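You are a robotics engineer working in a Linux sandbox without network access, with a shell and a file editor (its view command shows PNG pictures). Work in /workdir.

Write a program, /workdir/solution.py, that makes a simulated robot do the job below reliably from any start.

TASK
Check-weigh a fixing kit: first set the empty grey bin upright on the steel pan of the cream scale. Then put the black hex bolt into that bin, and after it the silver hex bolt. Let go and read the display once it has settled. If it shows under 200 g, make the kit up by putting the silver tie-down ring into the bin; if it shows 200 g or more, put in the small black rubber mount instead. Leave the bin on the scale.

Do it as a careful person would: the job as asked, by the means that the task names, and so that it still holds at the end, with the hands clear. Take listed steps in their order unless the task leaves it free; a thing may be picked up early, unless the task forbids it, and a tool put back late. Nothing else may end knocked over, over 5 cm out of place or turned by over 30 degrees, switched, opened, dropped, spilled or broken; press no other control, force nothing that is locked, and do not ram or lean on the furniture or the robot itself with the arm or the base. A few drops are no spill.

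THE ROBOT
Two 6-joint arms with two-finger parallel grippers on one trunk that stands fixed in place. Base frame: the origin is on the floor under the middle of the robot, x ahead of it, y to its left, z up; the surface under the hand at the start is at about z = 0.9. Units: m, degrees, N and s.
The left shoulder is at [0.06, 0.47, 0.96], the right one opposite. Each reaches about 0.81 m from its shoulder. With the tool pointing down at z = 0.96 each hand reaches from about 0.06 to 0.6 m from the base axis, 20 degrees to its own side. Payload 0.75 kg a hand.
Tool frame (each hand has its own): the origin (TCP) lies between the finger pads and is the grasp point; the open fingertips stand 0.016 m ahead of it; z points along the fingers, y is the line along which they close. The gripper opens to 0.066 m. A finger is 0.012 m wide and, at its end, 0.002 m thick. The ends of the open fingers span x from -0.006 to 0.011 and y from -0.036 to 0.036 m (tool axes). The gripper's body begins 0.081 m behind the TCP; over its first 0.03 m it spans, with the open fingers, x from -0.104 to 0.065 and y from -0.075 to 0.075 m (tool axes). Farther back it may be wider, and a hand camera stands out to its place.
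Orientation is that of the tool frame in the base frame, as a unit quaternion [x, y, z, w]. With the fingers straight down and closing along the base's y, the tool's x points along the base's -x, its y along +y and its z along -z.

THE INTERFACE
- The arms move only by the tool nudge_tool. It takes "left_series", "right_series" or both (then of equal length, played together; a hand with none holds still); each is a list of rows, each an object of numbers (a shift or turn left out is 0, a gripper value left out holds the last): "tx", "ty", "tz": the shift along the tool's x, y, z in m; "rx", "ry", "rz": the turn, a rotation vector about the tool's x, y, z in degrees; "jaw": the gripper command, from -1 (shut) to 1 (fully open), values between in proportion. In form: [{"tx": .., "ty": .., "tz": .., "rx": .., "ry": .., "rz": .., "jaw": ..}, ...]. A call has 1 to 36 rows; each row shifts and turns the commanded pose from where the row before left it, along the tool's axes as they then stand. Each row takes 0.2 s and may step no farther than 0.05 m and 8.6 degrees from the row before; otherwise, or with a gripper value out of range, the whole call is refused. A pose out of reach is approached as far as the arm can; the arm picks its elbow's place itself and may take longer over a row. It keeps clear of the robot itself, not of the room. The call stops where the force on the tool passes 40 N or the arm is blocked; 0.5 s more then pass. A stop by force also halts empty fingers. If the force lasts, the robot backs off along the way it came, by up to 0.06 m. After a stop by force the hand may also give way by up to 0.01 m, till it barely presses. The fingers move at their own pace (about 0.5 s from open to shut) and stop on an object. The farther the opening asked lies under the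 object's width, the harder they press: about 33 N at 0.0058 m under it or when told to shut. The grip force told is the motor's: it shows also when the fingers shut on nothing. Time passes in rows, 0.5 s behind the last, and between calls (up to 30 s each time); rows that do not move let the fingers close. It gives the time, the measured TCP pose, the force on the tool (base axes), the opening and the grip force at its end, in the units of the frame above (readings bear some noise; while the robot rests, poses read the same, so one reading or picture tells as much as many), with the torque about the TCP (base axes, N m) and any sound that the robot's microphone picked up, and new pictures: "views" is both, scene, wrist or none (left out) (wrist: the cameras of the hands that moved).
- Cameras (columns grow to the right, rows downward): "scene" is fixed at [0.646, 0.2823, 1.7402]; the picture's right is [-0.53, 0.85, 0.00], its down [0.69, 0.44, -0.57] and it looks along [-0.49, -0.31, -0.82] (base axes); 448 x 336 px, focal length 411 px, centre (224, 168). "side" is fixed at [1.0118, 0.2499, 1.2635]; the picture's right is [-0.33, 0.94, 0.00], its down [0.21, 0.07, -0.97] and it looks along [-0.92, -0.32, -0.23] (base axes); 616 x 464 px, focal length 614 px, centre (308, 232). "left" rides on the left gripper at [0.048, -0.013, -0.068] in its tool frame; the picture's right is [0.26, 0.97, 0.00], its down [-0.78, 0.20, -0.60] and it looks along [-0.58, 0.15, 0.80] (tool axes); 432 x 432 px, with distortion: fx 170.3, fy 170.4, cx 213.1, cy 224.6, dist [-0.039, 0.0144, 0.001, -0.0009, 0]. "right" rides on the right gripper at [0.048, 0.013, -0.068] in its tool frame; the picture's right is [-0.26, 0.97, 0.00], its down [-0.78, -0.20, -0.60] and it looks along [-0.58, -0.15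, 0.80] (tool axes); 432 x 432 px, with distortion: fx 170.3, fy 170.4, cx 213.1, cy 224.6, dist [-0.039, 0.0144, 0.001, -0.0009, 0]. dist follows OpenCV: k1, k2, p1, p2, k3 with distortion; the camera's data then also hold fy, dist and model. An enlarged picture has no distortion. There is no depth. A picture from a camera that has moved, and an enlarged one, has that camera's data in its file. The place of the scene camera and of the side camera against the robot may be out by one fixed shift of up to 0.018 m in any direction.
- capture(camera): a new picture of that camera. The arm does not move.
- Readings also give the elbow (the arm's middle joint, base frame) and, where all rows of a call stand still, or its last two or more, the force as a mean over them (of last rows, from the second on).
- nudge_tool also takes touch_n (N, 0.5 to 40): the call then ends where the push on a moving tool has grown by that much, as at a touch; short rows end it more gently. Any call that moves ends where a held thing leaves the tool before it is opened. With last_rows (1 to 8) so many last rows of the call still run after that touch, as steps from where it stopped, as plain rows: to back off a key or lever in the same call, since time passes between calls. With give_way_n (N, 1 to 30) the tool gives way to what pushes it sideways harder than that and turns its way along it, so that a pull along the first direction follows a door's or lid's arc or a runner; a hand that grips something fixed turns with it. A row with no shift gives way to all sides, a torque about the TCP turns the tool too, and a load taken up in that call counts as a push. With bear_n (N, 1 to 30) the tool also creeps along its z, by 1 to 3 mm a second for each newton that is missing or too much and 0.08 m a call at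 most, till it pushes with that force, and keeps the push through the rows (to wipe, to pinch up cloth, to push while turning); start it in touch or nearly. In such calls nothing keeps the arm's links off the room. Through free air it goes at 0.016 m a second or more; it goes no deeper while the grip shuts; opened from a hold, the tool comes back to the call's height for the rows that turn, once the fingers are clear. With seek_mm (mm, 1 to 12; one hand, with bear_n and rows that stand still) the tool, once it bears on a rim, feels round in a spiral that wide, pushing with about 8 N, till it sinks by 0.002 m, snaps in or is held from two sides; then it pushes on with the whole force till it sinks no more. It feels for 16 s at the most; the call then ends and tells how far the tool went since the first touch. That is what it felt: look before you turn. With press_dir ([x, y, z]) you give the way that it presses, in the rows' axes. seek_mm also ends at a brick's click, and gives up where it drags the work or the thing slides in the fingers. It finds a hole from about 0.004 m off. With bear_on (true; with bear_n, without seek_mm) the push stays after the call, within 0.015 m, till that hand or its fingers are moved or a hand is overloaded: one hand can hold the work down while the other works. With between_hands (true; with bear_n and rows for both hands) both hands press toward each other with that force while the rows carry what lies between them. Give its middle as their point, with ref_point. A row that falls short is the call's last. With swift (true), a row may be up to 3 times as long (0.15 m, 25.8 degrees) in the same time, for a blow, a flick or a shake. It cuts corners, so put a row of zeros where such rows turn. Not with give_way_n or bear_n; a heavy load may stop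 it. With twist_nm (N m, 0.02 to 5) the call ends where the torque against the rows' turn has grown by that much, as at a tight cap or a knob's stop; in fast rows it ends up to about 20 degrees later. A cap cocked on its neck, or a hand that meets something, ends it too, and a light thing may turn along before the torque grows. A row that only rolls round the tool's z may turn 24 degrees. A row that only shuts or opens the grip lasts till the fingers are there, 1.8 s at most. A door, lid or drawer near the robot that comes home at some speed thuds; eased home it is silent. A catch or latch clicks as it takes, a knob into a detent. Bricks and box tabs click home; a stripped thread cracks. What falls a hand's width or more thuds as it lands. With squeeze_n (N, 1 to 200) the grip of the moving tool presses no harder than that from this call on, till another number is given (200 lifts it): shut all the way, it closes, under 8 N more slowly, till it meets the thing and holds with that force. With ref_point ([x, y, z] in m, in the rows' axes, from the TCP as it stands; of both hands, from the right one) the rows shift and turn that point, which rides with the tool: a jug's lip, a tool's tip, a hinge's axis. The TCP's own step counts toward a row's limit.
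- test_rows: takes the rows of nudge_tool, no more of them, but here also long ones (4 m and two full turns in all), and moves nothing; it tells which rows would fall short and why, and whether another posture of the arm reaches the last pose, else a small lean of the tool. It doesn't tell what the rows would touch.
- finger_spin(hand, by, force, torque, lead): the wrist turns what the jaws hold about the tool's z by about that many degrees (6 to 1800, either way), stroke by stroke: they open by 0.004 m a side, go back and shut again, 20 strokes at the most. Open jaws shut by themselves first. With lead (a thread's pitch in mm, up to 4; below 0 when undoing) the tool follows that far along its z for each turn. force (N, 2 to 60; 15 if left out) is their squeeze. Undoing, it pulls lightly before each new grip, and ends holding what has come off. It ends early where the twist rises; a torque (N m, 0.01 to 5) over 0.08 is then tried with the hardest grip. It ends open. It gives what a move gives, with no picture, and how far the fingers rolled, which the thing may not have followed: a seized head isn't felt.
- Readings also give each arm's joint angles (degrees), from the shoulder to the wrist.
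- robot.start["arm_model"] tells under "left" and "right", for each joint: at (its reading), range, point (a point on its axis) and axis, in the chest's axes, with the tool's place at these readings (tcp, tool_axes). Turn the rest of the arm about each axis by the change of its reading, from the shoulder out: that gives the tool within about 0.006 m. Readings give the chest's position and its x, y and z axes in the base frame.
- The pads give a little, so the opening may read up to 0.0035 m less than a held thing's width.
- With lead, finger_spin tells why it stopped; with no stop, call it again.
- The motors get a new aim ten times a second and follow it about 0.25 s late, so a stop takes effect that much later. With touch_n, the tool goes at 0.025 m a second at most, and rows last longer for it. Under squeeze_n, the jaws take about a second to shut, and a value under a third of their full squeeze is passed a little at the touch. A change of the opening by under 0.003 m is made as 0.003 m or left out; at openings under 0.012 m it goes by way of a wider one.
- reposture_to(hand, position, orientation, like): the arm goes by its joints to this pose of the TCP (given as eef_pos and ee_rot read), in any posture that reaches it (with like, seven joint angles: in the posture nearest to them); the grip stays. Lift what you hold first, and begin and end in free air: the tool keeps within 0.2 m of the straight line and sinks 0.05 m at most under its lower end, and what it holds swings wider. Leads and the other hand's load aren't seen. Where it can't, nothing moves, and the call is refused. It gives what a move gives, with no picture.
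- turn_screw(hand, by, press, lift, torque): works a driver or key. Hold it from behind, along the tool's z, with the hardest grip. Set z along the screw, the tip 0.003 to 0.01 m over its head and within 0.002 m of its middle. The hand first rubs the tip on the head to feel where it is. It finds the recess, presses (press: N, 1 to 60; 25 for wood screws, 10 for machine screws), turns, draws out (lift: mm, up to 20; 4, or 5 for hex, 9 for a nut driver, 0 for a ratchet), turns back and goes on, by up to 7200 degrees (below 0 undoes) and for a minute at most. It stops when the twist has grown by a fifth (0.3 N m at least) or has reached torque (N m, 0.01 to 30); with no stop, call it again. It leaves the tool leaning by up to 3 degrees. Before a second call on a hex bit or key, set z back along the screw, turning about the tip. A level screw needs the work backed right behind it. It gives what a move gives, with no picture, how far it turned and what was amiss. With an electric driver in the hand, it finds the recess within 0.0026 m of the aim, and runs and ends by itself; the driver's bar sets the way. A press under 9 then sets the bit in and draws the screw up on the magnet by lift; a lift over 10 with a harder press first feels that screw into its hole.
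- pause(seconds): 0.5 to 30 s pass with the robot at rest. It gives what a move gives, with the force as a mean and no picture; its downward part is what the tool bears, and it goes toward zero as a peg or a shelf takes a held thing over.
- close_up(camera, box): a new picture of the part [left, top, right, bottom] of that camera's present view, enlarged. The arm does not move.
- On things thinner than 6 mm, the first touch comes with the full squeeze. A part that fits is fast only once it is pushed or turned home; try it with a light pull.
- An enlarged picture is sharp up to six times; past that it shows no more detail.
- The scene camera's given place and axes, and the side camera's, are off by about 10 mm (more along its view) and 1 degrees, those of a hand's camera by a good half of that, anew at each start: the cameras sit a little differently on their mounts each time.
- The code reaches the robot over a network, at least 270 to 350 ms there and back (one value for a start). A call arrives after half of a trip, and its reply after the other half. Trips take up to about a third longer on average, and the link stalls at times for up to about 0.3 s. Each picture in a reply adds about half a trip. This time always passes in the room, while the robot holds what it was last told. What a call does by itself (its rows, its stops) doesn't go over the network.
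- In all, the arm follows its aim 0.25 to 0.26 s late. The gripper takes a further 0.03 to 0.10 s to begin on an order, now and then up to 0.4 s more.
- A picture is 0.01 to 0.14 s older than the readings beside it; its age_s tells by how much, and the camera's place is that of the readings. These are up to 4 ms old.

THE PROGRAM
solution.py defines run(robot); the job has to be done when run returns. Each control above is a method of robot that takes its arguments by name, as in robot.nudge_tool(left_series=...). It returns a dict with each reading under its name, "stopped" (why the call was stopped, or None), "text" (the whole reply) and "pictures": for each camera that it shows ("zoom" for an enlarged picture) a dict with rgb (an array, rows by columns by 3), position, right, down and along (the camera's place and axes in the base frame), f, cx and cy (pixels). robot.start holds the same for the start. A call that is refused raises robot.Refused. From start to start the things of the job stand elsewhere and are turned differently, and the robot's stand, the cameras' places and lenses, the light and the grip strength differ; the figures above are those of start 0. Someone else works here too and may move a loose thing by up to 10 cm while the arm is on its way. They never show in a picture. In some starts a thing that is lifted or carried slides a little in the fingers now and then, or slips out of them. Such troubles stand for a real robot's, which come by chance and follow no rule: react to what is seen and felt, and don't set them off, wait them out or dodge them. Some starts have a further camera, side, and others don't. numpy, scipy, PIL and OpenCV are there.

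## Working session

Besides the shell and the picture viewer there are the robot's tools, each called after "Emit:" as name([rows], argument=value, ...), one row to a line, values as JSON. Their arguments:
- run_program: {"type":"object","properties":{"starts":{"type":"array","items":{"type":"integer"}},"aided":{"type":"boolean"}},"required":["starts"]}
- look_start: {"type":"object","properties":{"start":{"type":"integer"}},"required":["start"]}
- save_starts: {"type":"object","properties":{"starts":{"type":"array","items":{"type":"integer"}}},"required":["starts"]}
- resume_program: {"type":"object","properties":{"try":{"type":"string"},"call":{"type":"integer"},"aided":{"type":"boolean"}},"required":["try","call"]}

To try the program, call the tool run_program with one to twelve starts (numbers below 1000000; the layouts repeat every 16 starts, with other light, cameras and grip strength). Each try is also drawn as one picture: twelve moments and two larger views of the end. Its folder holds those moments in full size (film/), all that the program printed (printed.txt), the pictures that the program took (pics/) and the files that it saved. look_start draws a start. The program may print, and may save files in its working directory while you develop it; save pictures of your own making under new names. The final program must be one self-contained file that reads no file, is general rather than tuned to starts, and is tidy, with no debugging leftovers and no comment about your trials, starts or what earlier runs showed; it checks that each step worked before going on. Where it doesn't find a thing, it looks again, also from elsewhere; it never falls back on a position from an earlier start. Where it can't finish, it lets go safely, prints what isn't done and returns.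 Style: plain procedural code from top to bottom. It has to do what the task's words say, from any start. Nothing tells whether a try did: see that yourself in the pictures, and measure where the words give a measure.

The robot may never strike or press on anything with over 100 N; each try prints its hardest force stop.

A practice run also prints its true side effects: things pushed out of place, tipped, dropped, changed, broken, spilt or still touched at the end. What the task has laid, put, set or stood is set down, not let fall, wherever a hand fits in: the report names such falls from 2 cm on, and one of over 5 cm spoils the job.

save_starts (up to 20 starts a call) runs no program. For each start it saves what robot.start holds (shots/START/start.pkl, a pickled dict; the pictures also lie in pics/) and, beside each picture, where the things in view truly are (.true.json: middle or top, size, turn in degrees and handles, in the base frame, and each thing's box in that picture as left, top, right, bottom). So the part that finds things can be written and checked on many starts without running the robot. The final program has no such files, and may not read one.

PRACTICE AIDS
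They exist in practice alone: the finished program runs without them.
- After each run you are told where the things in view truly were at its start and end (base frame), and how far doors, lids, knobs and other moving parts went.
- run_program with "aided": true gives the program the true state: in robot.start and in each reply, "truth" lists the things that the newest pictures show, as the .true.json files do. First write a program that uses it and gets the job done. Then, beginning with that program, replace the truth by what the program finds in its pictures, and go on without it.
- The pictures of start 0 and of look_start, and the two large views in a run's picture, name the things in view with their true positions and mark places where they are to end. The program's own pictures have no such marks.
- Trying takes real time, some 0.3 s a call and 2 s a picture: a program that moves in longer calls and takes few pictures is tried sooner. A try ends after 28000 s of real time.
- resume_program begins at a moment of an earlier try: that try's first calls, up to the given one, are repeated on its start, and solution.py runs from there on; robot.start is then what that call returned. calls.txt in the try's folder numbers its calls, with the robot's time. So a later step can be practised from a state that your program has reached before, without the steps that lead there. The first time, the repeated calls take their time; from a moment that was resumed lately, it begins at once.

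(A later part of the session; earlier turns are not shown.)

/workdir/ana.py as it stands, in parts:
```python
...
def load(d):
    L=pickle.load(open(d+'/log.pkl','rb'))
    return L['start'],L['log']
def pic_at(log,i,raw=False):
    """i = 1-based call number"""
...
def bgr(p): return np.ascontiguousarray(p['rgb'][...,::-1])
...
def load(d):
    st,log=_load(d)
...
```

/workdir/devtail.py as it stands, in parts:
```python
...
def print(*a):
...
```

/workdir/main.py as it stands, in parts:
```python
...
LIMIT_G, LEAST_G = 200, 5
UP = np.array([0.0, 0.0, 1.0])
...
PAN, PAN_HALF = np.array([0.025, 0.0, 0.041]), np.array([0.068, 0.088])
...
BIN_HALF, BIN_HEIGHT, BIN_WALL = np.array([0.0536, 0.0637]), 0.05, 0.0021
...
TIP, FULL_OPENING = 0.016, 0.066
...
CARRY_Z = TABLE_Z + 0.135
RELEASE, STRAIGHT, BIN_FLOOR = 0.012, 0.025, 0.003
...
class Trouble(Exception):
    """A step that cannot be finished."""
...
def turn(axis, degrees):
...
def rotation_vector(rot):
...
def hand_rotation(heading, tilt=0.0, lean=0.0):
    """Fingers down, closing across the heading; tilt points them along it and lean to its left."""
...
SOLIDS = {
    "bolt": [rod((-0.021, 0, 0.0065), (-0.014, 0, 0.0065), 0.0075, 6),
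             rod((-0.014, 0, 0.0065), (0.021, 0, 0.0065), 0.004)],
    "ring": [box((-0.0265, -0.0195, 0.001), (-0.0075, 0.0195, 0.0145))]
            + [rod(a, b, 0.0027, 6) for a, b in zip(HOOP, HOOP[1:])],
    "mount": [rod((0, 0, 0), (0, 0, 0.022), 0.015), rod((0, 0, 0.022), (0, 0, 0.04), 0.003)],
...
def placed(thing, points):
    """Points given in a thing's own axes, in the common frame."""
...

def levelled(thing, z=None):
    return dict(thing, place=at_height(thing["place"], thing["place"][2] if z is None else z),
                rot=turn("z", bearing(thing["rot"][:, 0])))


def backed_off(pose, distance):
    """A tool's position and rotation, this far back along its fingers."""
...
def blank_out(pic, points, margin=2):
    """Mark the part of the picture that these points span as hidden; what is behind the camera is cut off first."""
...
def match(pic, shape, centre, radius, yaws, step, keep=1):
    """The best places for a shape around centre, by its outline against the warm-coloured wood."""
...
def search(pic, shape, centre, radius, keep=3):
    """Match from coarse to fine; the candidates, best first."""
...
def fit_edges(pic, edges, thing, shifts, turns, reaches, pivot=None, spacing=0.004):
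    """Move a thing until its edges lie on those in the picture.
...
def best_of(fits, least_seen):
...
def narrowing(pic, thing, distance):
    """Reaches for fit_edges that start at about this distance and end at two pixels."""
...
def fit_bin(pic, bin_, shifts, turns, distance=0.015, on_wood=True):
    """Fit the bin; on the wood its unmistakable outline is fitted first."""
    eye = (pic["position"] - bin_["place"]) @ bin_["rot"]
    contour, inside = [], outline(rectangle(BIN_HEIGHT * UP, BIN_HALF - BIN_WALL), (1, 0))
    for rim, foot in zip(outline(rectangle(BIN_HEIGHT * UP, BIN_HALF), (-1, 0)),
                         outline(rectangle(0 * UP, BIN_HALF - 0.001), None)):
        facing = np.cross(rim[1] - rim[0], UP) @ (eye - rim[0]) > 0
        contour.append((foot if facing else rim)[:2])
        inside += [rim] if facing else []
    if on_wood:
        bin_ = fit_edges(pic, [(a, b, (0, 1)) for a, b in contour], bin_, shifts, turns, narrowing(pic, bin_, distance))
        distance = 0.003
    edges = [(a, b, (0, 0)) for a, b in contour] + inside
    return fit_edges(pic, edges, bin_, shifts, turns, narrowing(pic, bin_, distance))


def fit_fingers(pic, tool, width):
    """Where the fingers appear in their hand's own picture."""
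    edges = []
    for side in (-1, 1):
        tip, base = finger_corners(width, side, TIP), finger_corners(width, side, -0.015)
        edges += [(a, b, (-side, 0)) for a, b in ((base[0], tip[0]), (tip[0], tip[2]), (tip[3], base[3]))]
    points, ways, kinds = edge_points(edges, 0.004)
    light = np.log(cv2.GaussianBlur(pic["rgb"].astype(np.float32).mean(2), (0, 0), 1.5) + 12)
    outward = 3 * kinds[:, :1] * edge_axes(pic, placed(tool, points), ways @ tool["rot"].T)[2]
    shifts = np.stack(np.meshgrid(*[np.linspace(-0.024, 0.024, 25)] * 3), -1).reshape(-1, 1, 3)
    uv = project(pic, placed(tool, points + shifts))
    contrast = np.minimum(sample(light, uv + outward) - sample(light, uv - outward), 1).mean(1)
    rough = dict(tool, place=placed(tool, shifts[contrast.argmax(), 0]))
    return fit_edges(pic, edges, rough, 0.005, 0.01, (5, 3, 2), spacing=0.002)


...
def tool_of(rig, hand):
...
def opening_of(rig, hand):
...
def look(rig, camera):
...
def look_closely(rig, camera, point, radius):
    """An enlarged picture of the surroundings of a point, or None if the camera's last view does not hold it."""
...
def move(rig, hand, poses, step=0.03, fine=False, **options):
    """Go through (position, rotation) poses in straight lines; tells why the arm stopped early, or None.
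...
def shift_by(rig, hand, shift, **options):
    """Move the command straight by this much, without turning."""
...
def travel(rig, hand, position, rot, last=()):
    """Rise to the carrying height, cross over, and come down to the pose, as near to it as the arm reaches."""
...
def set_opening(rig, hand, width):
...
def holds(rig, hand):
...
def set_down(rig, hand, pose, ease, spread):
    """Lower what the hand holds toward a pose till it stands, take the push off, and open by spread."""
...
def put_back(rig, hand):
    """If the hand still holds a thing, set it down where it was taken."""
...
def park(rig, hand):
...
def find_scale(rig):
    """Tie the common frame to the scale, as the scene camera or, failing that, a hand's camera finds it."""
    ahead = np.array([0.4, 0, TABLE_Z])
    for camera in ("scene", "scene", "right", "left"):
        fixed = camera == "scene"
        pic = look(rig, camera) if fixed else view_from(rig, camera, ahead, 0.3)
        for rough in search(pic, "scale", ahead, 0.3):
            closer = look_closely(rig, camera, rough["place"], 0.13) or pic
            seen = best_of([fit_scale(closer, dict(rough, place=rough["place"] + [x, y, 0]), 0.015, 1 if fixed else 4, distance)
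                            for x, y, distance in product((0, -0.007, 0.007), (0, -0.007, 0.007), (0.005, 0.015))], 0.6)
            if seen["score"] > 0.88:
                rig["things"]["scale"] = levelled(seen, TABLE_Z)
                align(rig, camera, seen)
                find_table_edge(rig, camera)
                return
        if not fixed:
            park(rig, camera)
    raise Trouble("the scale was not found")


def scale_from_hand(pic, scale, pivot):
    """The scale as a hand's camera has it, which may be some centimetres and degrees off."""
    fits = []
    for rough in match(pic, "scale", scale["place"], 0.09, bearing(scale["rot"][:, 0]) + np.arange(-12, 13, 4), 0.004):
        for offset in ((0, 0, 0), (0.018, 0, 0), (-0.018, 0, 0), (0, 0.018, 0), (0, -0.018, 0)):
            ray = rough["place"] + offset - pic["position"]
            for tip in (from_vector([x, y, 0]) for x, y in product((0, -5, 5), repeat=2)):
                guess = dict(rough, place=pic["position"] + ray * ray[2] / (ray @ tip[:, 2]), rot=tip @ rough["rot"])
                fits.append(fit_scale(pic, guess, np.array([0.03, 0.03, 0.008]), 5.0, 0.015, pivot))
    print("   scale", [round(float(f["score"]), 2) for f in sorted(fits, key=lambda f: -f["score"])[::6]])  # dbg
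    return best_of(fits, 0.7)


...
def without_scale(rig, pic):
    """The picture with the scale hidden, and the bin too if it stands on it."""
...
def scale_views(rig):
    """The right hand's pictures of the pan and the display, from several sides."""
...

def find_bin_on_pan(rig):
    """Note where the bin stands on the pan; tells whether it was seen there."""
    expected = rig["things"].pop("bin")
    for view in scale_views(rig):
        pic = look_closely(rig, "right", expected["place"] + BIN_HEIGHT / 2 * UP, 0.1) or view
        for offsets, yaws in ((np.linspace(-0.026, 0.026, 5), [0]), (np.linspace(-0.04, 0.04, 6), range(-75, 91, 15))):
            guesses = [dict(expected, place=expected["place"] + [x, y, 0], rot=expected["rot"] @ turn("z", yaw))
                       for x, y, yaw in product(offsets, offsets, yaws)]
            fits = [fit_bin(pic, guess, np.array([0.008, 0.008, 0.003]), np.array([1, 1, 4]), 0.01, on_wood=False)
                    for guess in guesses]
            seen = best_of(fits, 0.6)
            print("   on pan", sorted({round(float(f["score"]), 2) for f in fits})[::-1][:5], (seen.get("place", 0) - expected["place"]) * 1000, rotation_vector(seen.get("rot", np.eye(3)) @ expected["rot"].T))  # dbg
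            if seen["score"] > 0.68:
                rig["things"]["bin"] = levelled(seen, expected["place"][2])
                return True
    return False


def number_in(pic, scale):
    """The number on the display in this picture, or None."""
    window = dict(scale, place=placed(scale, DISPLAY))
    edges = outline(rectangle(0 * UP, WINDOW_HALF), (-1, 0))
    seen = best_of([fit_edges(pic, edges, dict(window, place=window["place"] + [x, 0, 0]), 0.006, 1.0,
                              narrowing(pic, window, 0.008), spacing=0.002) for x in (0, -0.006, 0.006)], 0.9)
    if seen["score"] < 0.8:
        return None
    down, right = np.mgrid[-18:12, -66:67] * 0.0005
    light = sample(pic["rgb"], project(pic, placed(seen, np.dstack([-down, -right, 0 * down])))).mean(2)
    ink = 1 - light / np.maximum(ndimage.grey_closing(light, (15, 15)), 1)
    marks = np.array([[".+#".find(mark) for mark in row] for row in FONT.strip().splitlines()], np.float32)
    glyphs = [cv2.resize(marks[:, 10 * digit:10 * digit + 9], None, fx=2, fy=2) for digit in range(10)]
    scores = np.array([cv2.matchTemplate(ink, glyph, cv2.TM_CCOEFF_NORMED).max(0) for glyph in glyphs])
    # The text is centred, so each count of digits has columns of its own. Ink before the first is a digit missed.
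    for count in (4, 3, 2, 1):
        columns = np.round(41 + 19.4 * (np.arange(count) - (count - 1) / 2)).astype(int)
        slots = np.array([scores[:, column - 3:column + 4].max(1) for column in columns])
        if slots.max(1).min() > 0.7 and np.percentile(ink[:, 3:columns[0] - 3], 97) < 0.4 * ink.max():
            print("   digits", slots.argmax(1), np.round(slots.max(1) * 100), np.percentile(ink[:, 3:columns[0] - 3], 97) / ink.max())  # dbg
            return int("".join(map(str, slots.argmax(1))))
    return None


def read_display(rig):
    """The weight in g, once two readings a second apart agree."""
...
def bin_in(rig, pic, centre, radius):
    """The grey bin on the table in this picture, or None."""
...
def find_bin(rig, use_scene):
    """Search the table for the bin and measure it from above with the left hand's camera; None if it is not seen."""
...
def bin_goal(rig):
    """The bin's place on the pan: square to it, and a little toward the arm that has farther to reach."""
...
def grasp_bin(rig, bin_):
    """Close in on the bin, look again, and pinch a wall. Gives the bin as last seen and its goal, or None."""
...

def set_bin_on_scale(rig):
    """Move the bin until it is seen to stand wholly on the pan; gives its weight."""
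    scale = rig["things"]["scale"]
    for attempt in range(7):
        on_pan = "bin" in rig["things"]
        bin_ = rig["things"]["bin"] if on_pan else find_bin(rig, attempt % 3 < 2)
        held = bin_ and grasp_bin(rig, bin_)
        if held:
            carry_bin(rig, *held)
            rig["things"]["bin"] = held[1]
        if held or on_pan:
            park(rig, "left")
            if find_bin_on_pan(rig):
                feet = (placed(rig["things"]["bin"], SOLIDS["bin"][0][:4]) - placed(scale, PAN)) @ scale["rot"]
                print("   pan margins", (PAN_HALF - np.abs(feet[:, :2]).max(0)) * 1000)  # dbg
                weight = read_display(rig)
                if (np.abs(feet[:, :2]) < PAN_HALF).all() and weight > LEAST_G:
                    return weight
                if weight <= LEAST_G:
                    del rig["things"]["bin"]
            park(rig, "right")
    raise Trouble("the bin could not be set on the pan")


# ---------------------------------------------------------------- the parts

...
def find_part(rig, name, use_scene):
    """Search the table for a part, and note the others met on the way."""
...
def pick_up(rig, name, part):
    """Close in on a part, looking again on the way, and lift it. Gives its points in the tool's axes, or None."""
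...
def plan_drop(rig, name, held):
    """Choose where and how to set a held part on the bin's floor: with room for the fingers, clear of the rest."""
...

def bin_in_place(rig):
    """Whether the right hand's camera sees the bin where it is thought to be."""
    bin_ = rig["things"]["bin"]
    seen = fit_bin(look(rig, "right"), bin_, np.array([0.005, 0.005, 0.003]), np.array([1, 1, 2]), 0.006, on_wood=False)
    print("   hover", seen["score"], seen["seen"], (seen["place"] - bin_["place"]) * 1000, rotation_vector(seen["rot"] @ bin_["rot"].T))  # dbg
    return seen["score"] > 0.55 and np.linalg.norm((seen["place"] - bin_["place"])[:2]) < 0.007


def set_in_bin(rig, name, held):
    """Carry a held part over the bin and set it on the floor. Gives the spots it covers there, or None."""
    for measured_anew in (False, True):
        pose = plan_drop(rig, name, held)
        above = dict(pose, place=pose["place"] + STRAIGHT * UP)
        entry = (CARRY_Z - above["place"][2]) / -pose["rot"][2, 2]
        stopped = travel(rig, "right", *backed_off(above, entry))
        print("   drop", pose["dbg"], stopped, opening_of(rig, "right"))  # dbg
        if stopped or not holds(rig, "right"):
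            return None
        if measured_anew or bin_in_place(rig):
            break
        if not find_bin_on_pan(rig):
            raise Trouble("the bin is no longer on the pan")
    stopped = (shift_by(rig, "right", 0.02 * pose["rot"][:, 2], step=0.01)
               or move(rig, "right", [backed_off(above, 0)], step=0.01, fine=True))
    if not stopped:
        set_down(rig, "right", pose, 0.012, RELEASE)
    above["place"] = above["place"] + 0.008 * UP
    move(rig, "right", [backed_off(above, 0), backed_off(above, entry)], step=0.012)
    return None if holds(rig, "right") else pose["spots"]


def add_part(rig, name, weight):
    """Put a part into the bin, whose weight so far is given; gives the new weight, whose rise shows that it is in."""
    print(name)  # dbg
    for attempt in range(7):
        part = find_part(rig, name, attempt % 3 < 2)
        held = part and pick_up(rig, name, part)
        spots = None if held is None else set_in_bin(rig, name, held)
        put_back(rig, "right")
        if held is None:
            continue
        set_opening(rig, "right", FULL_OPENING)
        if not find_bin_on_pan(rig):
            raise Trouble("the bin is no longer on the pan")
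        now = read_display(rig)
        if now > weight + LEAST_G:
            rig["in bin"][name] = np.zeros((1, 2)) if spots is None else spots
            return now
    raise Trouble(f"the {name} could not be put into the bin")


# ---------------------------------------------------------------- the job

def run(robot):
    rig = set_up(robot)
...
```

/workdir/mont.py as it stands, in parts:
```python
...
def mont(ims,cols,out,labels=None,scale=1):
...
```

View /workdir/tmp/m.png

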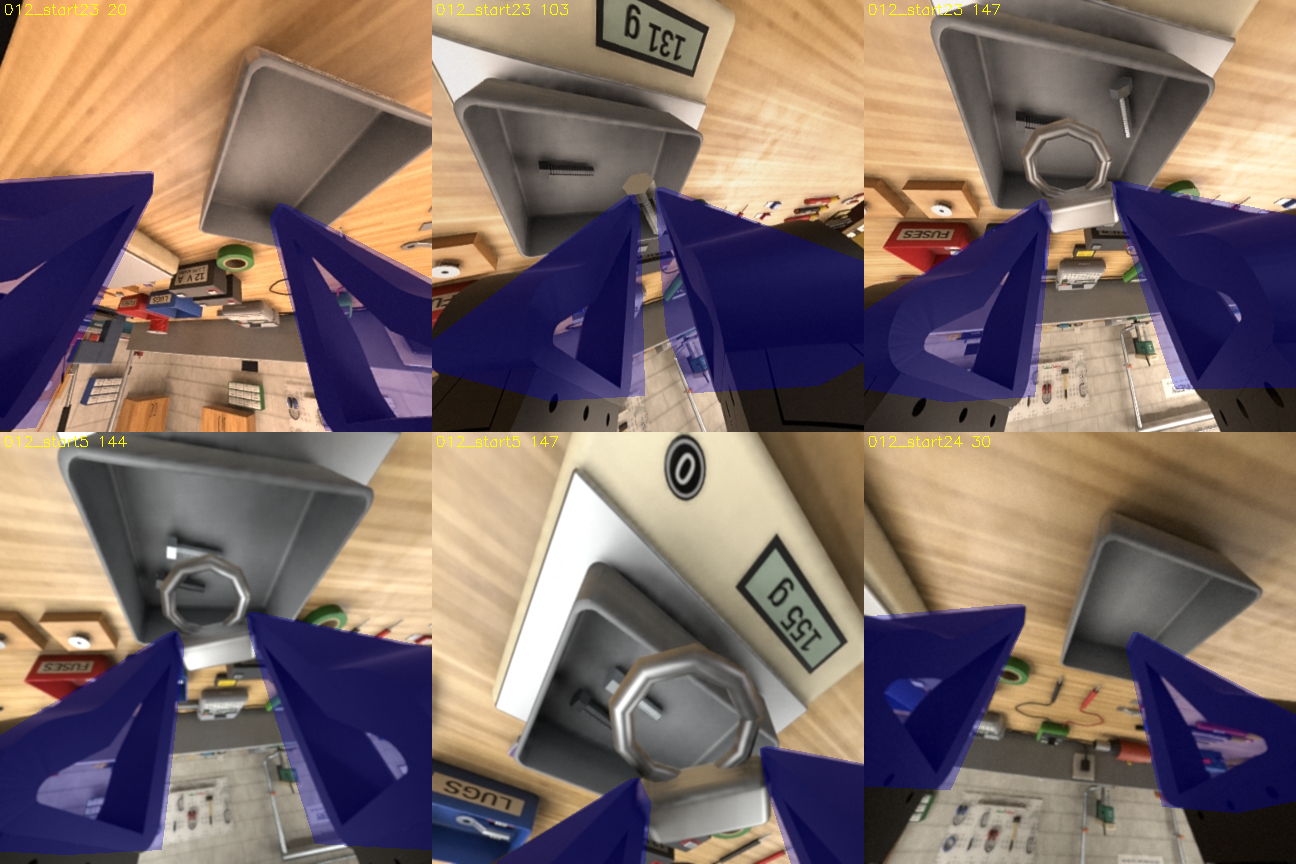

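```bash
cd /workdir && cat > a26.py <<'EOF'
from ana import *
import glob,re
from multiprocessing import Pool
def calls(d,pat): return [(int(re.match(r'\[(\d+)\]',l).group(1)),l) for l in open(f'{d}/out.txt') if re.search(pat,l)]
def one(d):
    st,log=load(d); H=[];N=[]
    rng=np.random.default_rng(1)
    for i,l in calls(d,'hover'):
        pic=pic_at(log,i); b=log[i-1]['rig']['things']['bin']
        def f(b):
            s=M.fit_bin(pic,b,np.array([0.005,0.005,0.003]),np.array([1,1,2]),0.006,on_wood=False)
            return s['score'],np.linalg.norm((s['place']-b['place'])[:2])
        w=[]
        for r in (0.015,0.03,0.06):
            a=rng.uniform(0,6.28); w.append(f(dict(b,place=b['place']+r*np.array([np.cos(a),np.sin(a),0]))))
        H.append([f(b)]+w)
    for i,l in calls(d,'near bin'):
        pic=pic_at(log,i); rig=log[i-1]['rig']
        t=[t for t in log[i-1]['reply']['truth'] if t['name']=='parts bin']
        j=[k for k,_ in calls(d,'far bin') if k<i]
        if not j: continue
        j=j[-1]; M.print=lambda *a:None
        far=pic_at(log,j); r2=log[j-1]['rig']
        c=[l for k,l in calls(d,r'bin\?') if k==j][-1]; xy=np.array(re.search(r'\? \[(.*?)\]',c).group(1).split(),float)/1000
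        b=M.bin_in(r2,far,np.r_[xy,0.9],0.02); s=M.fit_bin(M.without_scale(r2,far),b,0.01,1.0); b=M.levelled(s if s['score']>0.6 else b)
        sc=[]; old=M.fit_edges
        def spy(*a,**k):
            r=old(*a,**k); sc.append(r['score']); return r
        M.fit_edges=spy; s=M.fit_bin(pic,b,0.005,1.0,0.012); M.fit_edges=old
        N.append((round(float(sc[0]),2),round(float(sc[1]),2)))
    return H,N
with Pool(2) as p: R=p.map(one,sorted(glob.glob('runs/01[12]*')))
H=np.array([h for r in R for h in r[0]]); np.set_printoptions(precision=2)
print('true score low',np.sort(H[:,0,0])[:8],'offset high',np.sort(H[:,0,1])[-5:]*1000)
for k in (1,2,3): print('wrong',k,'scores',np.percentile(H[:,k,0],[10,50,90,100]),'pass@0.35',np.mean((H[:,k,0]>0.35)&(H[:,k,1]<0.008)))
print(sorted(n for r in R for n in r[1]))
EOF
OMP_NUM_THREADS=1 python a26.py
```

```text
true score low [0.44 0.48 0.51 0.51 0.61 0.65 0.68 0.69] offset high [3.73 3.77 3.92 3.96 4.35]
wrong 1 scores [0.22 0.4  0.61 0.66] pass@0.35 0.6071428571428571
wrong 2 scores [0.21 0.31 0.4  0.53] pass@0.35 0.21428571428571427
wrong 3 scores [0.14 0.22 0.33 0.39] pass@0.35 0.05357142857142857
[(0.12, 0.28), (0.17, 0.2), (0.22, 0.39), (0.3, 0.22), (0.81, 0.67), (0.93, 0.92), (0.94, 0.86), (0.94, 0.9), (0.95, 0.56), (0.95, 0.98), (0.96, 0.75), (0.98, 0.95), (0.98, 0.96), (0.99, 0.71), (0.99, 0.9), (1.0, 0.89), (1.0, 0.89), (1.0, 0.91), (1.0, 0.92), (1.0, 0.93), (1.0, 0.93), (1.0, 0.93), (1.0, 0.94), (1.0, 0.94), (1.0, 0.96)]
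```

```bash
cd /workdir && python - <<'EOF'
s=open('/workdir/main.py').read()
old=s[s.index('    if on_wood:\n'):s.index('def fit_fingers(')]
new='''    edges = [(a, b, (0, 0)) for a, b in contour] + inside
    if not on_wood:
        return fit_edges(pic, edges, bin_, shifts, turns, narrowing(pic, bin_, distance))
    rough = fit_edges(pic, [(a, b, (0, 1)) for a, b in contour], bin_, shifts, turns, narrowing(pic, bin_, distance))
    return dict(fit_edges(pic, edges, rough, shifts, turns, narrowing(pic, rough, 0.003)), score=rough["score"])


'''
s=s.replace(old,new)
s=s.replace('''"""Fit the bin; on the wood its unmistakable outline is fitted first."""''','''"""Fit the bin; on the wood its unmistakable outline is fitted first and gives the score."""''')
old=s[s.index('def bin_in_place('):s.index('def add_part(')]
new='''def bin_in_place(rig, pic):
    """Whether the picture shows the bin where it is thought to be rather than beside that."""
    bin_ = rig["things"]["bin"]
    scores = [fit_bin(pic, dict(bin_, place=bin_["place"] + [x, y, 0]), np.array([0.005, 0.005, 0.003]),
                      np.array([1, 1, 2]), 0.006, on_wood=False)["score"] for x, y in product((0, -0.013, 0.013), repeat=2)]
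    print("   hover", scores[0], max(scores))  # dbg
    return scores[0] > max(0.35, max(scores) - 0.25)


def set_in_bin(rig, name, held):
    """Carry a held part over the bin and set it on the floor. Gives the spots it covers there, or None."""
    pose = plan_drop(rig, name, held)
    above = dict(pose, place=pose["place"] + STRAIGHT * UP)
    entry = (CARRY_Z - above["place"][2]) / -pose["rot"][2, 2]
    print("   drop", pose["dbg"])  # dbg
    if travel(rig, "right", *backed_off(above, entry)) or not holds(rig, "right"):
        return None
    pic = look(rig, "right")
    blank_out(pic, placed(tool_of(rig, "right"), held), 5)
    if not bin_in_place(rig, pic):
        return None
    stopped = (shift_by(rig, "right", 0.02 * pose["rot"][:, 2], step=0.01)
               or move(rig, "right", [backed_off(above, 0)], step=0.01, fine=True))
    if not stopped:
        set_down(rig, "right", pose, 0.012, RELEASE)
    above["place"] = above["place"] + 0.008 * UP
    move(rig, "right", [backed_off(above, 0), backed_off(above, entry)], step=0.012)
    return None if holds(rig, "right") else pose["spots"]


'''
s=s.replace(old,new)
open('/workdir/main.py','w').write(s)
EOF
cat > a27.py <<'EOF'
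from ana import *
import glob,re
from multiprocessing import Pool
def calls(d,pat): return [(int(re.match(r'\[(\d+)\]',l).group(1)),l) for l in open(f'{d}/out.txt') if re.search(pat,l)]
def one(d):
    st,log=load(d); H=[]
    rng=np.random.default_rng(1)
    for i,l in calls(d,'hover'):
        pic=pic_at(log,i); rig=log[i-1]['rig']; b=rig['things']['bin']
        if M.opening_of(rig,'right')>0.03:
            tool=M.tool_of(rig,'right')
            held=(np.concatenate(M.SOLIDS['ring'])-[-0.015,0,0.0075])@M.hand_rotation(180,15)+[0,0,0.008]
            M.blank_out(pic,M.placed(tool,held),5)
        row=[]
        for r in (0,0.015,0.03,0.06):
            a=rng.uniform(0,6.28); rig['things']['bin']=dict(b,place=b['place']+r*np.array([np.cos(a),np.sin(a),0]))
            got=[]; M.print=lambda *a:got.append(a[1:])
            ok=M.bin_in_place(rig,pic); row.append((ok,*got[0]))
        H.append(row)
    return H
with Pool(2) as p: R=p.map(one,sorted(glob.glob('runs/01[12]*')+glob.glob('runs/00[89]*')))
H=np.array([h for r in R for h in r],float); np.set_printoptions(precision=2)
print(len(H),'pass',H[:,:,0].mean(0),'low',np.sort(H[:,0,1])[:6],'gap',np.sort(H[:,0,2]-H[:,0,1])[-6:])
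EOF
OMP_NUM_THREADS=1 python a27.py
```

```text
82 pass [1.   0.3  0.45 0.06] low [0.46 0.51 0.51 0.51 0.53 0.59] gap [0.06 0.06 0.06 0.09 0.14 0.17]
```

```bash
cd /workdir && python - <<'EOF'
s=open('/workdir/main.py').read()
s=s.replace('''    scores = [fit_bin(pic, dict(bin_, place=bin_["place"] + [x, y, 0]), np.array([0.005, 0.005, 0.003]),
                      np.array([1, 1, 2]), 0.006, on_wood=False)["score"] for x, y in product((0, -0.013, 0.013), repeat=2)]
''','''    guesses = [moved_by(bin_, x, y) for x, y in product((0, -0.013, 0.013, -0.026, 0.026), repeat=2)]
    scores = [fit_bin(pic, guess, (0.005, 0.005, 0.003), (1, 1, 2), 0.006, on_wood=False)["score"] for guess in guesses]
''')
s=s.replace('''def levelled(''','''def moved_by(thing, x, y, yaw=0):
    return dict(thing, place=thing["place"] + [x, y, 0], rot=turn("z", yaw) @ thing["rot"])


def levelled(''',1)
old=s[s.index('def find_bin_on_pan('):s.index('def number_in(')]
new='''def find_bin_on_pan(rig, expected):
    """Note where the bin stands on the pan; tells whether it was seen there."""
    for view in scale_views(rig):
        pic = look_closely(rig, "right", expected["place"] + BIN_HEIGHT / 2 * UP, 0.1) or view
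        for offsets, yaws in ((np.linspace(-0.026, 0.026, 5), [0]), (np.linspace(-0.04, 0.04, 6), range(-75, 91, 15))):
            guesses = [moved_by(expected, x, y, yaw) for x, y, yaw in product(offsets, offsets, yaws)]
            fits = [fit_bin(pic, guess, (0.008, 0.008, 0.003), (1, 1, 4), 0.01, on_wood=False) for guess in guesses]
            seen = best_of(fits, 0.6)
            print("   on pan", sorted({round(float(f["score"]), 2) for f in fits})[::-1][:5], (seen.get("place", 0) - expected["place"]) * 1000, rotation_vector(seen.get("rot", np.eye(3)) @ expected["rot"].T))  # dbg
            if seen["score"] > 0.7:
                rig["things"]["bin"] = levelled(seen, expected["place"][2])
                return True
    return False


'''
s=s.replace(old,new)
s=s.replace('''dict(window, place=window["place"] + [x, 0, 0])''','''moved_by(window, x, 0)''')
s=s.replace('''dict(rough, place=rough["place"] + [x, y, 0])''','''moved_by(rough, x, y)''')
s=s.replace('''np.array([0.03, 0.03, 0.008]), 5.0''','''(0.03, 0.03, 0.008), 5.0''')
old=s[s.index('def set_bin_on_scale('):s.index('# ---------------------------------------------------------------- the parts')]
new='''def set_bin_on_scale(rig):
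    """Move the bin until it weighs on the pan and is seen to stand wholly on it; gives its weight."""
    scale = rig["things"]["scale"]
    for attempt in range(7):
        bin_ = rig["things"].pop("bin", None) or find_bin(rig, attempt % 3 < 2)
        held = bin_ and grasp_bin(rig, bin_)
        if held:
            carry_bin(rig, *held)
        park(rig, "left")
        weight = read_display(rig)
        if weight > LEAST_G and find_bin_on_pan(rig, bin_goal(rig)):
            corners = (placed(rig["things"]["bin"], SOLIDS["bin"][0][:4]) - placed(scale, PAN)) @ scale["rot"]
            print("   pan margins", (PAN_HALF - np.abs(corners[:, :2]).max(0)) * 1000)  # dbg
            if (np.abs(corners[:, :2]) < PAN_HALF).all():
                return weight
        park(rig, "right")
    raise Trouble("the bin could not be set on the pan")


'''
s=s.replace(old,new)
s=s.replace('''    if travel(rig, "right", *backed_off(above, entry)) or not holds(rig, "right"):
        return None
    pic = look(rig, "right")
''','''    stopped = travel(rig, "right", *backed_off(above, entry))
    if not holds(rig, "right"):
        bin_ = rig["things"]["bin"]
        below = ((placed(tool_of(rig, "right"), held) - bin_["place"]) @ bin_["rot"])[:, :2]
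        return below if (np.abs(below.mean(0)) < BIN_HALF).all() else None
    pic = look(rig, "right")
''')
s=s.replace('''    if not bin_in_place(rig, pic):
        return None
''','''    if stopped or not bin_in_place(rig, pic):
        return None
''')
s=s.replace('''    """Carry a held part over the bin and set it on the floor. Gives the spots it covers there, or None."""''','''    """Carry a held part over the bin and set it on the floor.

    Gives the spots it covers there, or None if it is still held or left the fingers before it was over the bin.
    """''')
old=s[s.index('def add_part('):s.index('# ---------------------------------------------------------------- the job')]
new='''def add_part(rig, name, weight):
    """Put a part into the bin, whose weight so far is given; gives the new weight, whose rise shows that it is in."""
    print(name)  # dbg
    for attempt in range(7):
        part = find_part(rig, name, attempt % 3 < 2)
        held = part and pick_up(rig, name, part)
        spots = None if held is None else set_in_bin(rig, name, held)
        put_back(rig, "right")
        if held is None:
            continue
        set_opening(rig, "right", FULL_OPENING)
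        if not find_bin_on_pan(rig, rig["things"]["bin"]):
            raise Trouble("the bin is no longer on the pan")
        now = read_display(rig)
        if now > weight + LEAST_G:
            if spots is None:
                raise Trouble(f"the {name} slipped and fell on the pan")
            rig["in bin"][name] = spots
            return now
    raise Trouble(f"the {name} could not be put into the bin")


'''
s=s.replace(old,new)
open('/workdir/main.py','w').write(s)
EOF
cat > dev_force.py <<'EOF'

# forced rare branches
LIMIT_G = 100
_bip, _carry, _n = bin_in_place, carry_bin, {"bip": 0, "carry": 0}
def bin_in_place(rig, pic):
    _n["bip"] += 1
    return _bip(rig, pic) and _n["bip"] not in (1, 4)
def carry_bin(rig, bin_, goal):
    _n["carry"] += 1
    _carry(rig, bin_, moved_by(goal, 0.012, 0.028, 14) if _n["carry"] == 1 else goal)
EOF
cat main.py dev_force.py devtail.py > solution.py
```

```text
(no output)
```

Emit:
run_program(starts=[32,34,36,40,45], aided=true)

```text
start 32: the program ran to its end; ended at 443 s after 273 calls; force stops 0; side effects: rubber mount was pushed out of place; rubber mount was to be left alone; picture: runs/013_start32/film.png
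truly, at the start (base frame, m): parts bin middle [0.33, 0.235, 0.925], turned -30.0 degrees; parts scale pan top [0.415, 0.0, 0.941], turned -90.0 degrees; hex bolt middle [0.443, -0.22, 0.907], turned 10.0 degrees; hex bolt middle [0.395, -0.296, 0.907], turned 66.0 degrees; tie-down ring middle [0.303, -0.209, 0.907], turned 132.0 degrees; rubber mount middle [0.288, -0.332, 0.92], turned -130.0 degrees; scale tare button middle [0.317, -0.055, 0.935], slid to -0.0 (shut 0.0, open 0.002); parts scale middle [0.39, 0.0, 0.92], turned -90.0 degrees; test battery middle [0.54, 0.1, 0.927], turned -93.0 degrees; insulating tape middle [0.52, 0.19, 0.909], turned -90.0 degrees; wire connector middle [0.52, -0.02, 0.908], turned -60.0 degrees; first pronged nut middle [0.55, -0.17, 0.925], slid to 0.0 (shut 0.0, open 0.008); mounting block middle [0.55, -0.17, 0.909], turned -87.0 degrees; wire connector middle [0.55, -0.06, 0.908], turned -100.0 degrees; second pronged nut middle [0.55, -0.27, 0.925], slid to 0.0 (shut 0.0, open 0.008); mounting block middle [0.55, -0.27, 0.909], turned -92.0 degrees
truly, at the end (base frame, m): parts bin middle [0.407, -0.01, 0.966], turned 0.0 degrees; parts scale pan top [0.415, 0.0, 0.941], turned -90.0 degrees; hex bolt middle [0.432, -0.037, 0.952], turned 81.0 degrees; hex bolt middle [0.404, -0.031, 0.952], turned 81.0 degrees; tie-down ring middle [0.303, -0.209, 0.907], turned 132.0 degrees; rubber mount middle [0.374, 0.006, 0.965], turned -158.0 degrees; scale tare button middle [0.317, -0.055, 0.935], slid to -0.0 (shut 0.0, open 0.002); third pronged nut middle [0.55, -0.37, 0.925], slid to 0.0 (shut 0.0, open 0.008); second pronged nut middle [0.55, -0.27, 0.925], slid to 0.0 (shut 0.0, open 0.008); strip fuse middle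 [0.52, 0.47, 0.906], turned -93.0 degrees; mounting block middle [0.55, -0.37, 0.909], turned -95.0 degrees; mounting block middle [0.55, -0.27, 0.909], turned -92.0 degrees; insulating tape middle [0.52, 0.19, 0.909], turned -90.0 degrees; first pronged nut middle [0.55, -0.17, 0.925], slid to 0.0 (shut 0.0, open 0.008); test probe middle [0.565, 0.345, 0.905], turned 180.0 degrees; strip fuse middle [0.56, 0.47, 0.906], turned -93.0 degrees
truly, parts that move: scale tare button slides from 0 (shut) to 2 (open) mm: -0 at the start, -0 to -0 on the way, -0 at the end; first pronged nut slides from 0 (shut) to 8 (open) mm: 0 at the start, 0 to 0 on the way, 0 at the end; second pronged nut slides from 0 (shut) to 8 (open) mm: 0 at the start, 0 to 0 on the way, 0 at the end; third pronged nut slides from 0 (shut) to 8 (open) mm: 0 at the start, 0 to 0 on the way, 0 at the end; relays drawer slides from 0 (shut) to 368 (open) mm: 0 at the start, 0 to 0 on the way, 0 at the end; pliers drawer slides from 0 (shut) to 368 (open) mm: 0 at the start, 0 to 0 on the way, 0 at the end; tapes drawer slides from 0 (shut) to 368 (open) mm: 0 at the start, 0 to 0 on the way, 0 at the end
[271] The kit is made up and weighs 195 g. |

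start 34: the program ran to its end; ended at 447 s after 277 calls; force stops 0; side effects: rubber mount was pushed out of place; rubber mount was to be left alone; picture: runs/013_start34/film.png
truly, at the start (base frame, m): parts bin middle [0.419, 0.357, 0.925], turned -35.0 degrees; parts scale pan top [0.465, 0.05, 0.941], turned -90.0 degrees; hex bolt middle [0.477, -0.101, 0.907], turned -111.0 degrees; hex bolt middle [0.493, -0.256, 0.907], turned 150.0 degrees; tie-down ring middle [0.389, -0.12, 0.907], turned 145.0 degrees; rubber mount middle [0.41, -0.192, 0.92], turned -97.0 degrees; scale tare button middle [0.367, -0.005, 0.935], slid to -0.0 (shut 0.0, open 0.002); parts scale middle [0.44, 0.05, 0.92], turned -90.0 degrees; test battery middle [0.59, 0.15, 0.927], turned -93.0 degrees; insulating tape middle [0.57, 0.24, 0.909], turned -90.0 degrees; wire connector middle [0.57, 0.03, 0.908], turned -60.0 degrees; first pronged nut middle [0.6, -0.12, 0.925], slid to 0.0 (shut 0.0, open 0.008); mounting block middle [0.6, -0.12, 0.909], turned -87.0 degrees; wire connector middle [0.6, -0.01, 0.908], turned -100.0 degrees; second pronged nut middle [0.6, -0.22, 0.925], slid to 0.0 (shut 0.0, open 0.008); mounting block middle [0.6, -0.22, 0.909], turned -92.0 degrees
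truly, at the end (base frame, m): parts bin middle [0.464, 0.037, 0.966], turned 15.0 degrees; parts scale pan top [0.465, 0.05, 0.941], turned -90.0 degrees; hex bolt middle [0.477, 0.062, 0.952], turned -140.0 degrees; hex bolt middle [0.475, 0.029, 0.951], turned -156.0 degrees; tie-down ring middle [0.389, -0.12, 0.907], turned 145.0 degrees; rubber mount middle [0.456, 0.065, 0.969], turned -95.0 degrees; scale tare button middle [0.367, -0.005, 0.935], slid to -0.0 (shut 0.0, open 0.002); parts scale middle [0.44, 0.05, 0.92], turned -90.0 degrees; insulating tape middle [0.57, 0.24, 0.909], turned -90.0 degrees
truly, parts that move: scale tare button slides from 0 (shut) to 2 (open) mm: -0 at the start, -0 to -0 on the way, -0 at the end; first pronged nut slides from 0 (shut) to 8 (open) mm: 0 at the start, 0 to 0 on the way, 0 at the end; second pronged nut slides from 0 (shut) to 8 (open) mm: 0 at the start, 0 to 0 on the way, 0 at the end; third pronged nut slides from 0 (shut) to 8 (open) mm: 0 at the start, 0 to 0 on the way, 0 at the end
[275] The kit is made up and weighs 195 g. | 151:slip

start 36: the program ran to its end; ended at 473 s after 280 calls; force stops 0; side effects: rubber mount was pushed out of place; rubber mount was to be left alone; picture: runs/013_start36/film.png
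truly, at the start (base frame, m): parts bin middle [0.406, 0.316, 0.925], turned -85.0 degrees; parts scale pan top [0.465, -0.05, 0.941], turned -90.0 degrees; hex bolt middle [0.514, -0.357, 0.907], turned -45.0 degrees; hex bolt middle [0.526, -0.435, 0.907], turned 156.0 degrees; tie-down ring middle [0.376, -0.225, 0.907], turned 51.0 degrees; rubber mount middle [0.31, -0.42, 0.92], turned 50.0 degrees; scale tare button middle [0.367, -0.105, 0.935], slid to -0.0 (shut 0.0, open 0.002); parts scale middle [0.44, -0.05, 0.92], turned -90.0 degrees; test battery middle [0.59, 0.05, 0.927], turned -93.0 degrees; insulating tape middle [0.57, 0.14, 0.909], turned -90.0 degrees; first pronged nut middle [0.6, -0.22, 0.925], slid to 0.0 (shut 0.0, open 0.008); wire connector middle [0.57, -0.07, 0.908], turned -60.0 degrees; mounting block middle [0.6, -0.22, 0.909], turned -87.0 degrees; second pronged nut middle [0.6, -0.32, 0.925], slid to 0.0 (shut 0.0, open 0.008); wire connector middle [0.6, -0.11, 0.908], turned -100.0 degrees; mounting block middle [0.6, -0.32, 0.909], turned -92.0 degrees
truly, at the end (base frame, m): parts bin middle [0.455, -0.039, 0.966], turned -179.0 degrees; parts scale pan top [0.465, -0.05, 0.941], turned -90.0 degrees; hex bolt middle [0.48, -0.066, 0.952], turned 80.0 degrees; hex bolt middle [0.474, -0.015, 0.952], turned -119.0 degrees; tie-down ring middle [0.376, -0.225, 0.907], turned 51.0 degrees; rubber mount middle [0.429, -0.026, 0.965], turned 50.0 degrees; scale tare button middle [0.367, -0.105, 0.935], slid to -0.0 (shut 0.0, open 0.002); parts scale middle [0.44, -0.05, 0.92], turned -90.0 degrees
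truly, parts that move: scale tare button slides from 0 (shut) to 2 (open) mm: -0 at the start, -0 to -0 on the way, -0 at the end; first pronged nut slides from 0 (shut) to 8 (open) mm: 0 at the start, 0 to 0 on the way, 0 at the end; second pronged nut slides from 0 (shut) to 8 (open) mm: 0 at the start, 0 to 0 on the way, 0 at the end; third pronged nut slides from 0 (shut) to 8 (open) mm: 0 at the start, 0 to 0 on the way, 0 at the end; relays drawer slides from 0 (shut) to 368 (open) mm: 0 at the start, 0 to 0 on the way, 0 at the end; arbor press ram slides from 0 (shut) to 45 (open) mm: -0 at the start, -0 to -0 on the way, -0 at the end; pliers drawer slides from 0 (shut) to 368 (open) mm: 0 at the start, 0 to 0 on the way, 0 at the end; tapes drawer slides from 0 (shut) to 368 (open) mm: 0 at the start, 0 to 0 on the way, 0 at the end
[278] The kit is made up and weighs 195 g. |

start 40: the program ran to its end; ended at 418 s after 257 calls; force stops 0; side effects: rubber mount tipped; rubber mount was pushed out of place; rubber mount was to be left alone; picture: runs/013_start40/film.png
truly, at the start (base frame, m): parts bin middle [0.427, 0.315, 0.925], turned 90.0 degrees; parts scale pan top [0.465, 0.05, 0.941], turned -90.0 degrees; hex bolt middle [0.534, -0.154, 0.907], turned 25.0 degrees; hex bolt middle [0.44, -0.269, 0.907], turned 32.0 degrees; tie-down ring middle [0.309, -0.122, 0.907], turned 170.0 degrees; rubber mount middle [0.433, -0.186, 0.92], turned 4.0 degrees; scale tare button middle [0.367, -0.005, 0.935], slid to -0.0 (shut 0.0, open 0.002); parts scale middle [0.44, 0.05, 0.92], turned -90.0 degrees; first pronged nut middle [0.6, -0.12, 0.925], slid to 0.0 (shut 0.0, open 0.008); test battery middle [0.59, 0.15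, 0.927], turned -93.0 degrees; mounting block middle [0.6, -0.12, 0.909], turned -87.0 degrees; wire connector middle [0.57, 0.03, 0.908], turned -60.0 degrees; insulating tape middle [0.57, 0.24, 0.909], turned -90.0 degrees; second pronged nut middle [0.6, -0.22, 0.925], slid to 0.0 (shut 0.0, open 0.008); wire connector middle [0.6, -0.01, 0.908], turned -100.0 degrees; mounting block middle [0.6, -0.22, 0.909], turned -92.0 degrees
truly, at the end (base frame, m): parts bin middle [0.464, 0.033, 0.966], turned 15.0 degrees; parts scale pan top [0.465, 0.05, 0.941], turned -90.0 degrees; hex bolt middle [0.461, 0.047, 0.952], turned 39.0 degrees; hex bolt middle [0.465, 0.075, 0.952], turned 26.0 degrees; tie-down ring middle [0.309, -0.122, 0.907], turned 170.0 degrees; rubber mount middle [0.492, 0.06, 0.968], turned 47.0 degrees; scale tare button middle [0.367, -0.005, 0.935], slid to -0.0 (shut 0.0, open 0.002); third pronged nut middle [0.6, -0.32, 0.925], slid to 0.0 (shut 0.0, open 0.008); insulating tape middle [0.57, 0.24, 0.909], turned -90.0 degrees; puck light middle [0.58, -0.45, 0.908], turned -90.0 degrees; parts scale middle [0.44, 0.05, 0.92], turned -90.0 degrees; mounting block middle [0.6, -0.32, 0.909], turned -95.0 degrees; second pronged nut middle [0.6, -0.22, 0.925], slid to 0.0 (shut 0.0, open 0.008)
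truly, parts that move: scale tare button slides from 0 (shut) to 2 (open) mm: -0 at the start, -0 to -0 on the way, -0 at the end; first pronged nut slides from 0 (shut) to 8 (open) mm: 0 at the start, 0 to 0 on the way, 0 at the end; second pronged nut slides from 0 (shut) to 8 (open) mm: 0 at the start, 0 to 0 on the way, 0 at the end; third pronged nut slides from 0 (shut) to 8 (open) mm: 0 at the start, 0 to 0 on the way, 0 at the end
[255] The kit is made up and weighs 196 g. |

start 45: the program ran to its end; ended at 463 s after 286 calls; force stops 0; side effects: rubber mount was pushed out of place; rubber mount was to be left alone; picture: runs/013_start45/film.png
truly, at the start (base frame, m): parts bin middle [0.392, 0.356, 0.925], turned 17.0 degrees; parts scale pan top [0.465, 0.05, 0.941], turned -90.0 degrees; hex bolt middle [0.427, -0.154, 0.907], turned -116.0 degrees; hex bolt middle [0.368, -0.258, 0.907], turned -7.0 degrees; tie-down ring middle [0.298, -0.086, 0.907], turned -171.0 degrees; rubber mount middle [0.501, -0.264, 0.92], turned 92.0 degrees; scale tare button middle [0.367, -0.005, 0.935], slid to -0.0 (shut 0.0, open 0.002); parts scale middle [0.44, 0.05, 0.92], turned -90.0 degrees; wire connector middle [0.57, 0.03, 0.908], turned -60.0 degrees; first pronged nut middle [0.6, -0.12, 0.925], slid to 0.0 (shut 0.0, open 0.008); test battery middle [0.59, 0.15, 0.927], turned -93.0 degrees; wire connector middle [0.6, -0.01, 0.908], turned -100.0 degrees; mounting block middle [0.6, -0.12, 0.909], turned -87.0 degrees; insulating tape middle [0.57, 0.24, 0.909], turned -90.0 degrees; second pronged nut middle [0.6, -0.22, 0.925], slid to 0.0 (shut 0.0, open 0.008); mounting block middle [0.6, -0.22, 0.909], turned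 -92.0 degrees
truly, at the end (base frame, m): parts bin middle [0.466, 0.032, 0.966], turned -1.0 degrees; parts scale pan top [0.465, 0.05, 0.941], turned -90.0 degrees; hex bolt middle [0.487, 0.066, 0.952], turned -133.0 degrees; hex bolt middle [0.491, 0.016, 0.952], turned 76.0 degrees; tie-down ring middle [0.298, -0.086, 0.907], turned -171.0 degrees; rubber mount middle [0.48, 0.04, 0.969], turned 72.0 degrees; scale tare button middle [0.367, -0.005, 0.935], slid to -0.0 (shut 0.0, open 0.002); parts scale middle [0.44, 0.05, 0.92], turned -90.0 degrees; insulating tape middle [0.57, 0.24, 0.909], turned -90.0 degrees; puck light middle [0.58, -0.45, 0.908], turned -90.0 degrees; third pronged nut middle [0.6, -0.32, 0.925], slid to 0.0 (shut 0.0, open 0.008)
truly, parts that move: scale tare button slides from 0 (shut) to 2 (open) mm: -0 at the start, -0 to -0 on the way, -0 at the end; first pronged nut slides from 0 (shut) to 8 (open) mm: 0 at the start, 0 to 0 on the way, 0 at the end; second pronged nut slides from 0 (shut) to 8 (open) mm: 0 at the start, 0 to 0 on the way, 0 at the end; third pronged nut slides from 0 (shut) to 8 (open) mm: 0 at the start, 0 to 0 on the way, 0 at the end; pliers drawer slides from 0 (shut) to 368 (open) mm: 0 at the start, 0 to 0 on the way, 0 at the end
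[284] The kit is made up and weighs 195 g. |
```

```bash
cd /workdir; ./sumr.sh runs/013_* | cut -c1-420; grep -h "drop (" runs/013_start40/out.txt runs/013_start34/out.txt | cut -c1-100; python - <<'EOF'
from ana import *
import glob
ims=[];lab=[]
for d in sorted(glob.glob('runs/013*')):
    st,log=load(d)
    z=[i for i,e in enumerate(log,1) if e['call']=='close_up' and e['args']['camera']=='right']
    ims.append(cv2.resize(bgr(pic_at(log,z[-3])),(300,300))); lab.append(d[9:])
mont(ims,5,'tmp/m.png',lab)
EOF
```

```text
== 013_start32: 2 bin?; far/near 0.98 1.00 0.87 ; onpan 0.83 0.94 0.95 0.91 0.9 0.93 0.96 ; marg  [-7.3 -2.9]  [13.2 16.9] ; hover 0.88 0.94 0.81 0.85 0.85 ; grips 2.4 2.4 13.2 13.2 12.4 28.4 28.4 ; setoff -4.6 -3.4 0. -5.3 -4.1 0.1 -5.6 ; eased -4.6 -3.4 0.1 -5.2 -1. 0.1 -4. ; cal 2 0.86 0.97  [93]    PUT BACK right [214]    PUT BACK right 
== 013_start34: 2 bin?; far/near 1.00 1.00 0.16 ; onpan 0.84 0.92 0.94 0.91 0.94 0.92 0.93 ; marg  [-8.   1.6]  [2.1 3.2] ; hover 0.85 0.89 0.84 0.80 0.83 ; grips 2.3 8.9 7.9 10.6 9.2 28.1 28.1 ; setoff -1.4 1.7 -0.8 -0.9 0. 4.5 ; eased -1.4 1.8 3.6 3.4 0. 4.6 ; cal 2 0.97 0.91  [77]    PUT BACK right [215]    PUT BACK right 
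== 013_start36: 2 bin?; far/near 0.96 0.98 0.73 ; onpan 0.93 0.99 0.98 0.98 0.97 1.0 0.98 ; marg  [ -5.  -16.8]  [13.2 14.5] ; hover 0.93 0.95 0.78 0.65 0.66 ; grips 2.3 2.3 12.5 12.8 10.7 28.4 28.4 ; setoff -3.8 0.3 -0.3 -7.2 -5.7 0.1 -4.4 ; eased -3.8 0.3 -0.3 -6.8 -2.5 0.3 0.1 ; cal 2 0.86 0.96  [94]    PUT BACK right [220]    PUT BACK right 
== 013_start40: 2 bin?; far/near 0.96 0.98 0.16 ; onpan 0.89 0.9 0.87 0.95 0.92 0.92 0.95 ; marg  [-8.5 -0.4]  [1.4 2. ] ; hover 0.77 0.87 0.84 0.96 0.94 ; grips 2.2 11.2 11.3 13.3 28.1 28.3 ; setoff 1.8 0.3 -2.9 -3. -0.3 6.8 ; eased 1.8 0.4 -1.6 0.8 -0.2 9.6 ; cal 2 0.97 0.99  [76]    PUT BACK right [199]    PUT BACK right 
== 013_start45: 2 bin?; far/near 0.89 1.00 0.81 0.83 ; onpan 0.86 0.84 0.95 0.94 0.96 0.93 0.94 0.97 ; marg  [-7.6  5.2]  [-7.6  5.4]  [14.7 10.6] ; hover 0.82 0.82 0.97 0.90 0.86 ; grips 2.2 2.2 8.6 8.8 13.2 27.6 27.6 ; setoff 6. -3.2 -0.1 -2.8 -5. -0.3 2.2 ; eased 6. -3.2 0. -2.2 -0.8 -0.2 3.5 ; cal 2 0.91 0.96  [104]    PUT BACK right [226]    PUT BACK right 
[74]    drop (22, 30, 9, array([4., 4.]), 12, 3, 1)
[115]    drop (37, 30, 9, array([ 4., 12.]), 10, 2, 1)
[156]    drop (22, 30, 18, array([ 4., 32.]), 9, 4, 2)
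[197]    drop (44, 35, 9, array([16., 24.]), 10, 5, 2)
[235]    drop (44, 35, 9, array([16., 24.]), 10, 5, 2)
[75]    drop (21, 30, 9, array([8., 4.]), 11, 3, 1)
[112]    drop (36, 30, 9, array([ 4., 12.]), 10, 2, 1)
[171]    drop (14, 30, 9, array([0., 0.]), 9, 2, 1)
[213]    drop (21, 30, 18, array([-4., 20.]), 10, 5, 3)
[250]    drop (14, 30, 18, array([ 0., 20.]), 12, 4, 3)
```

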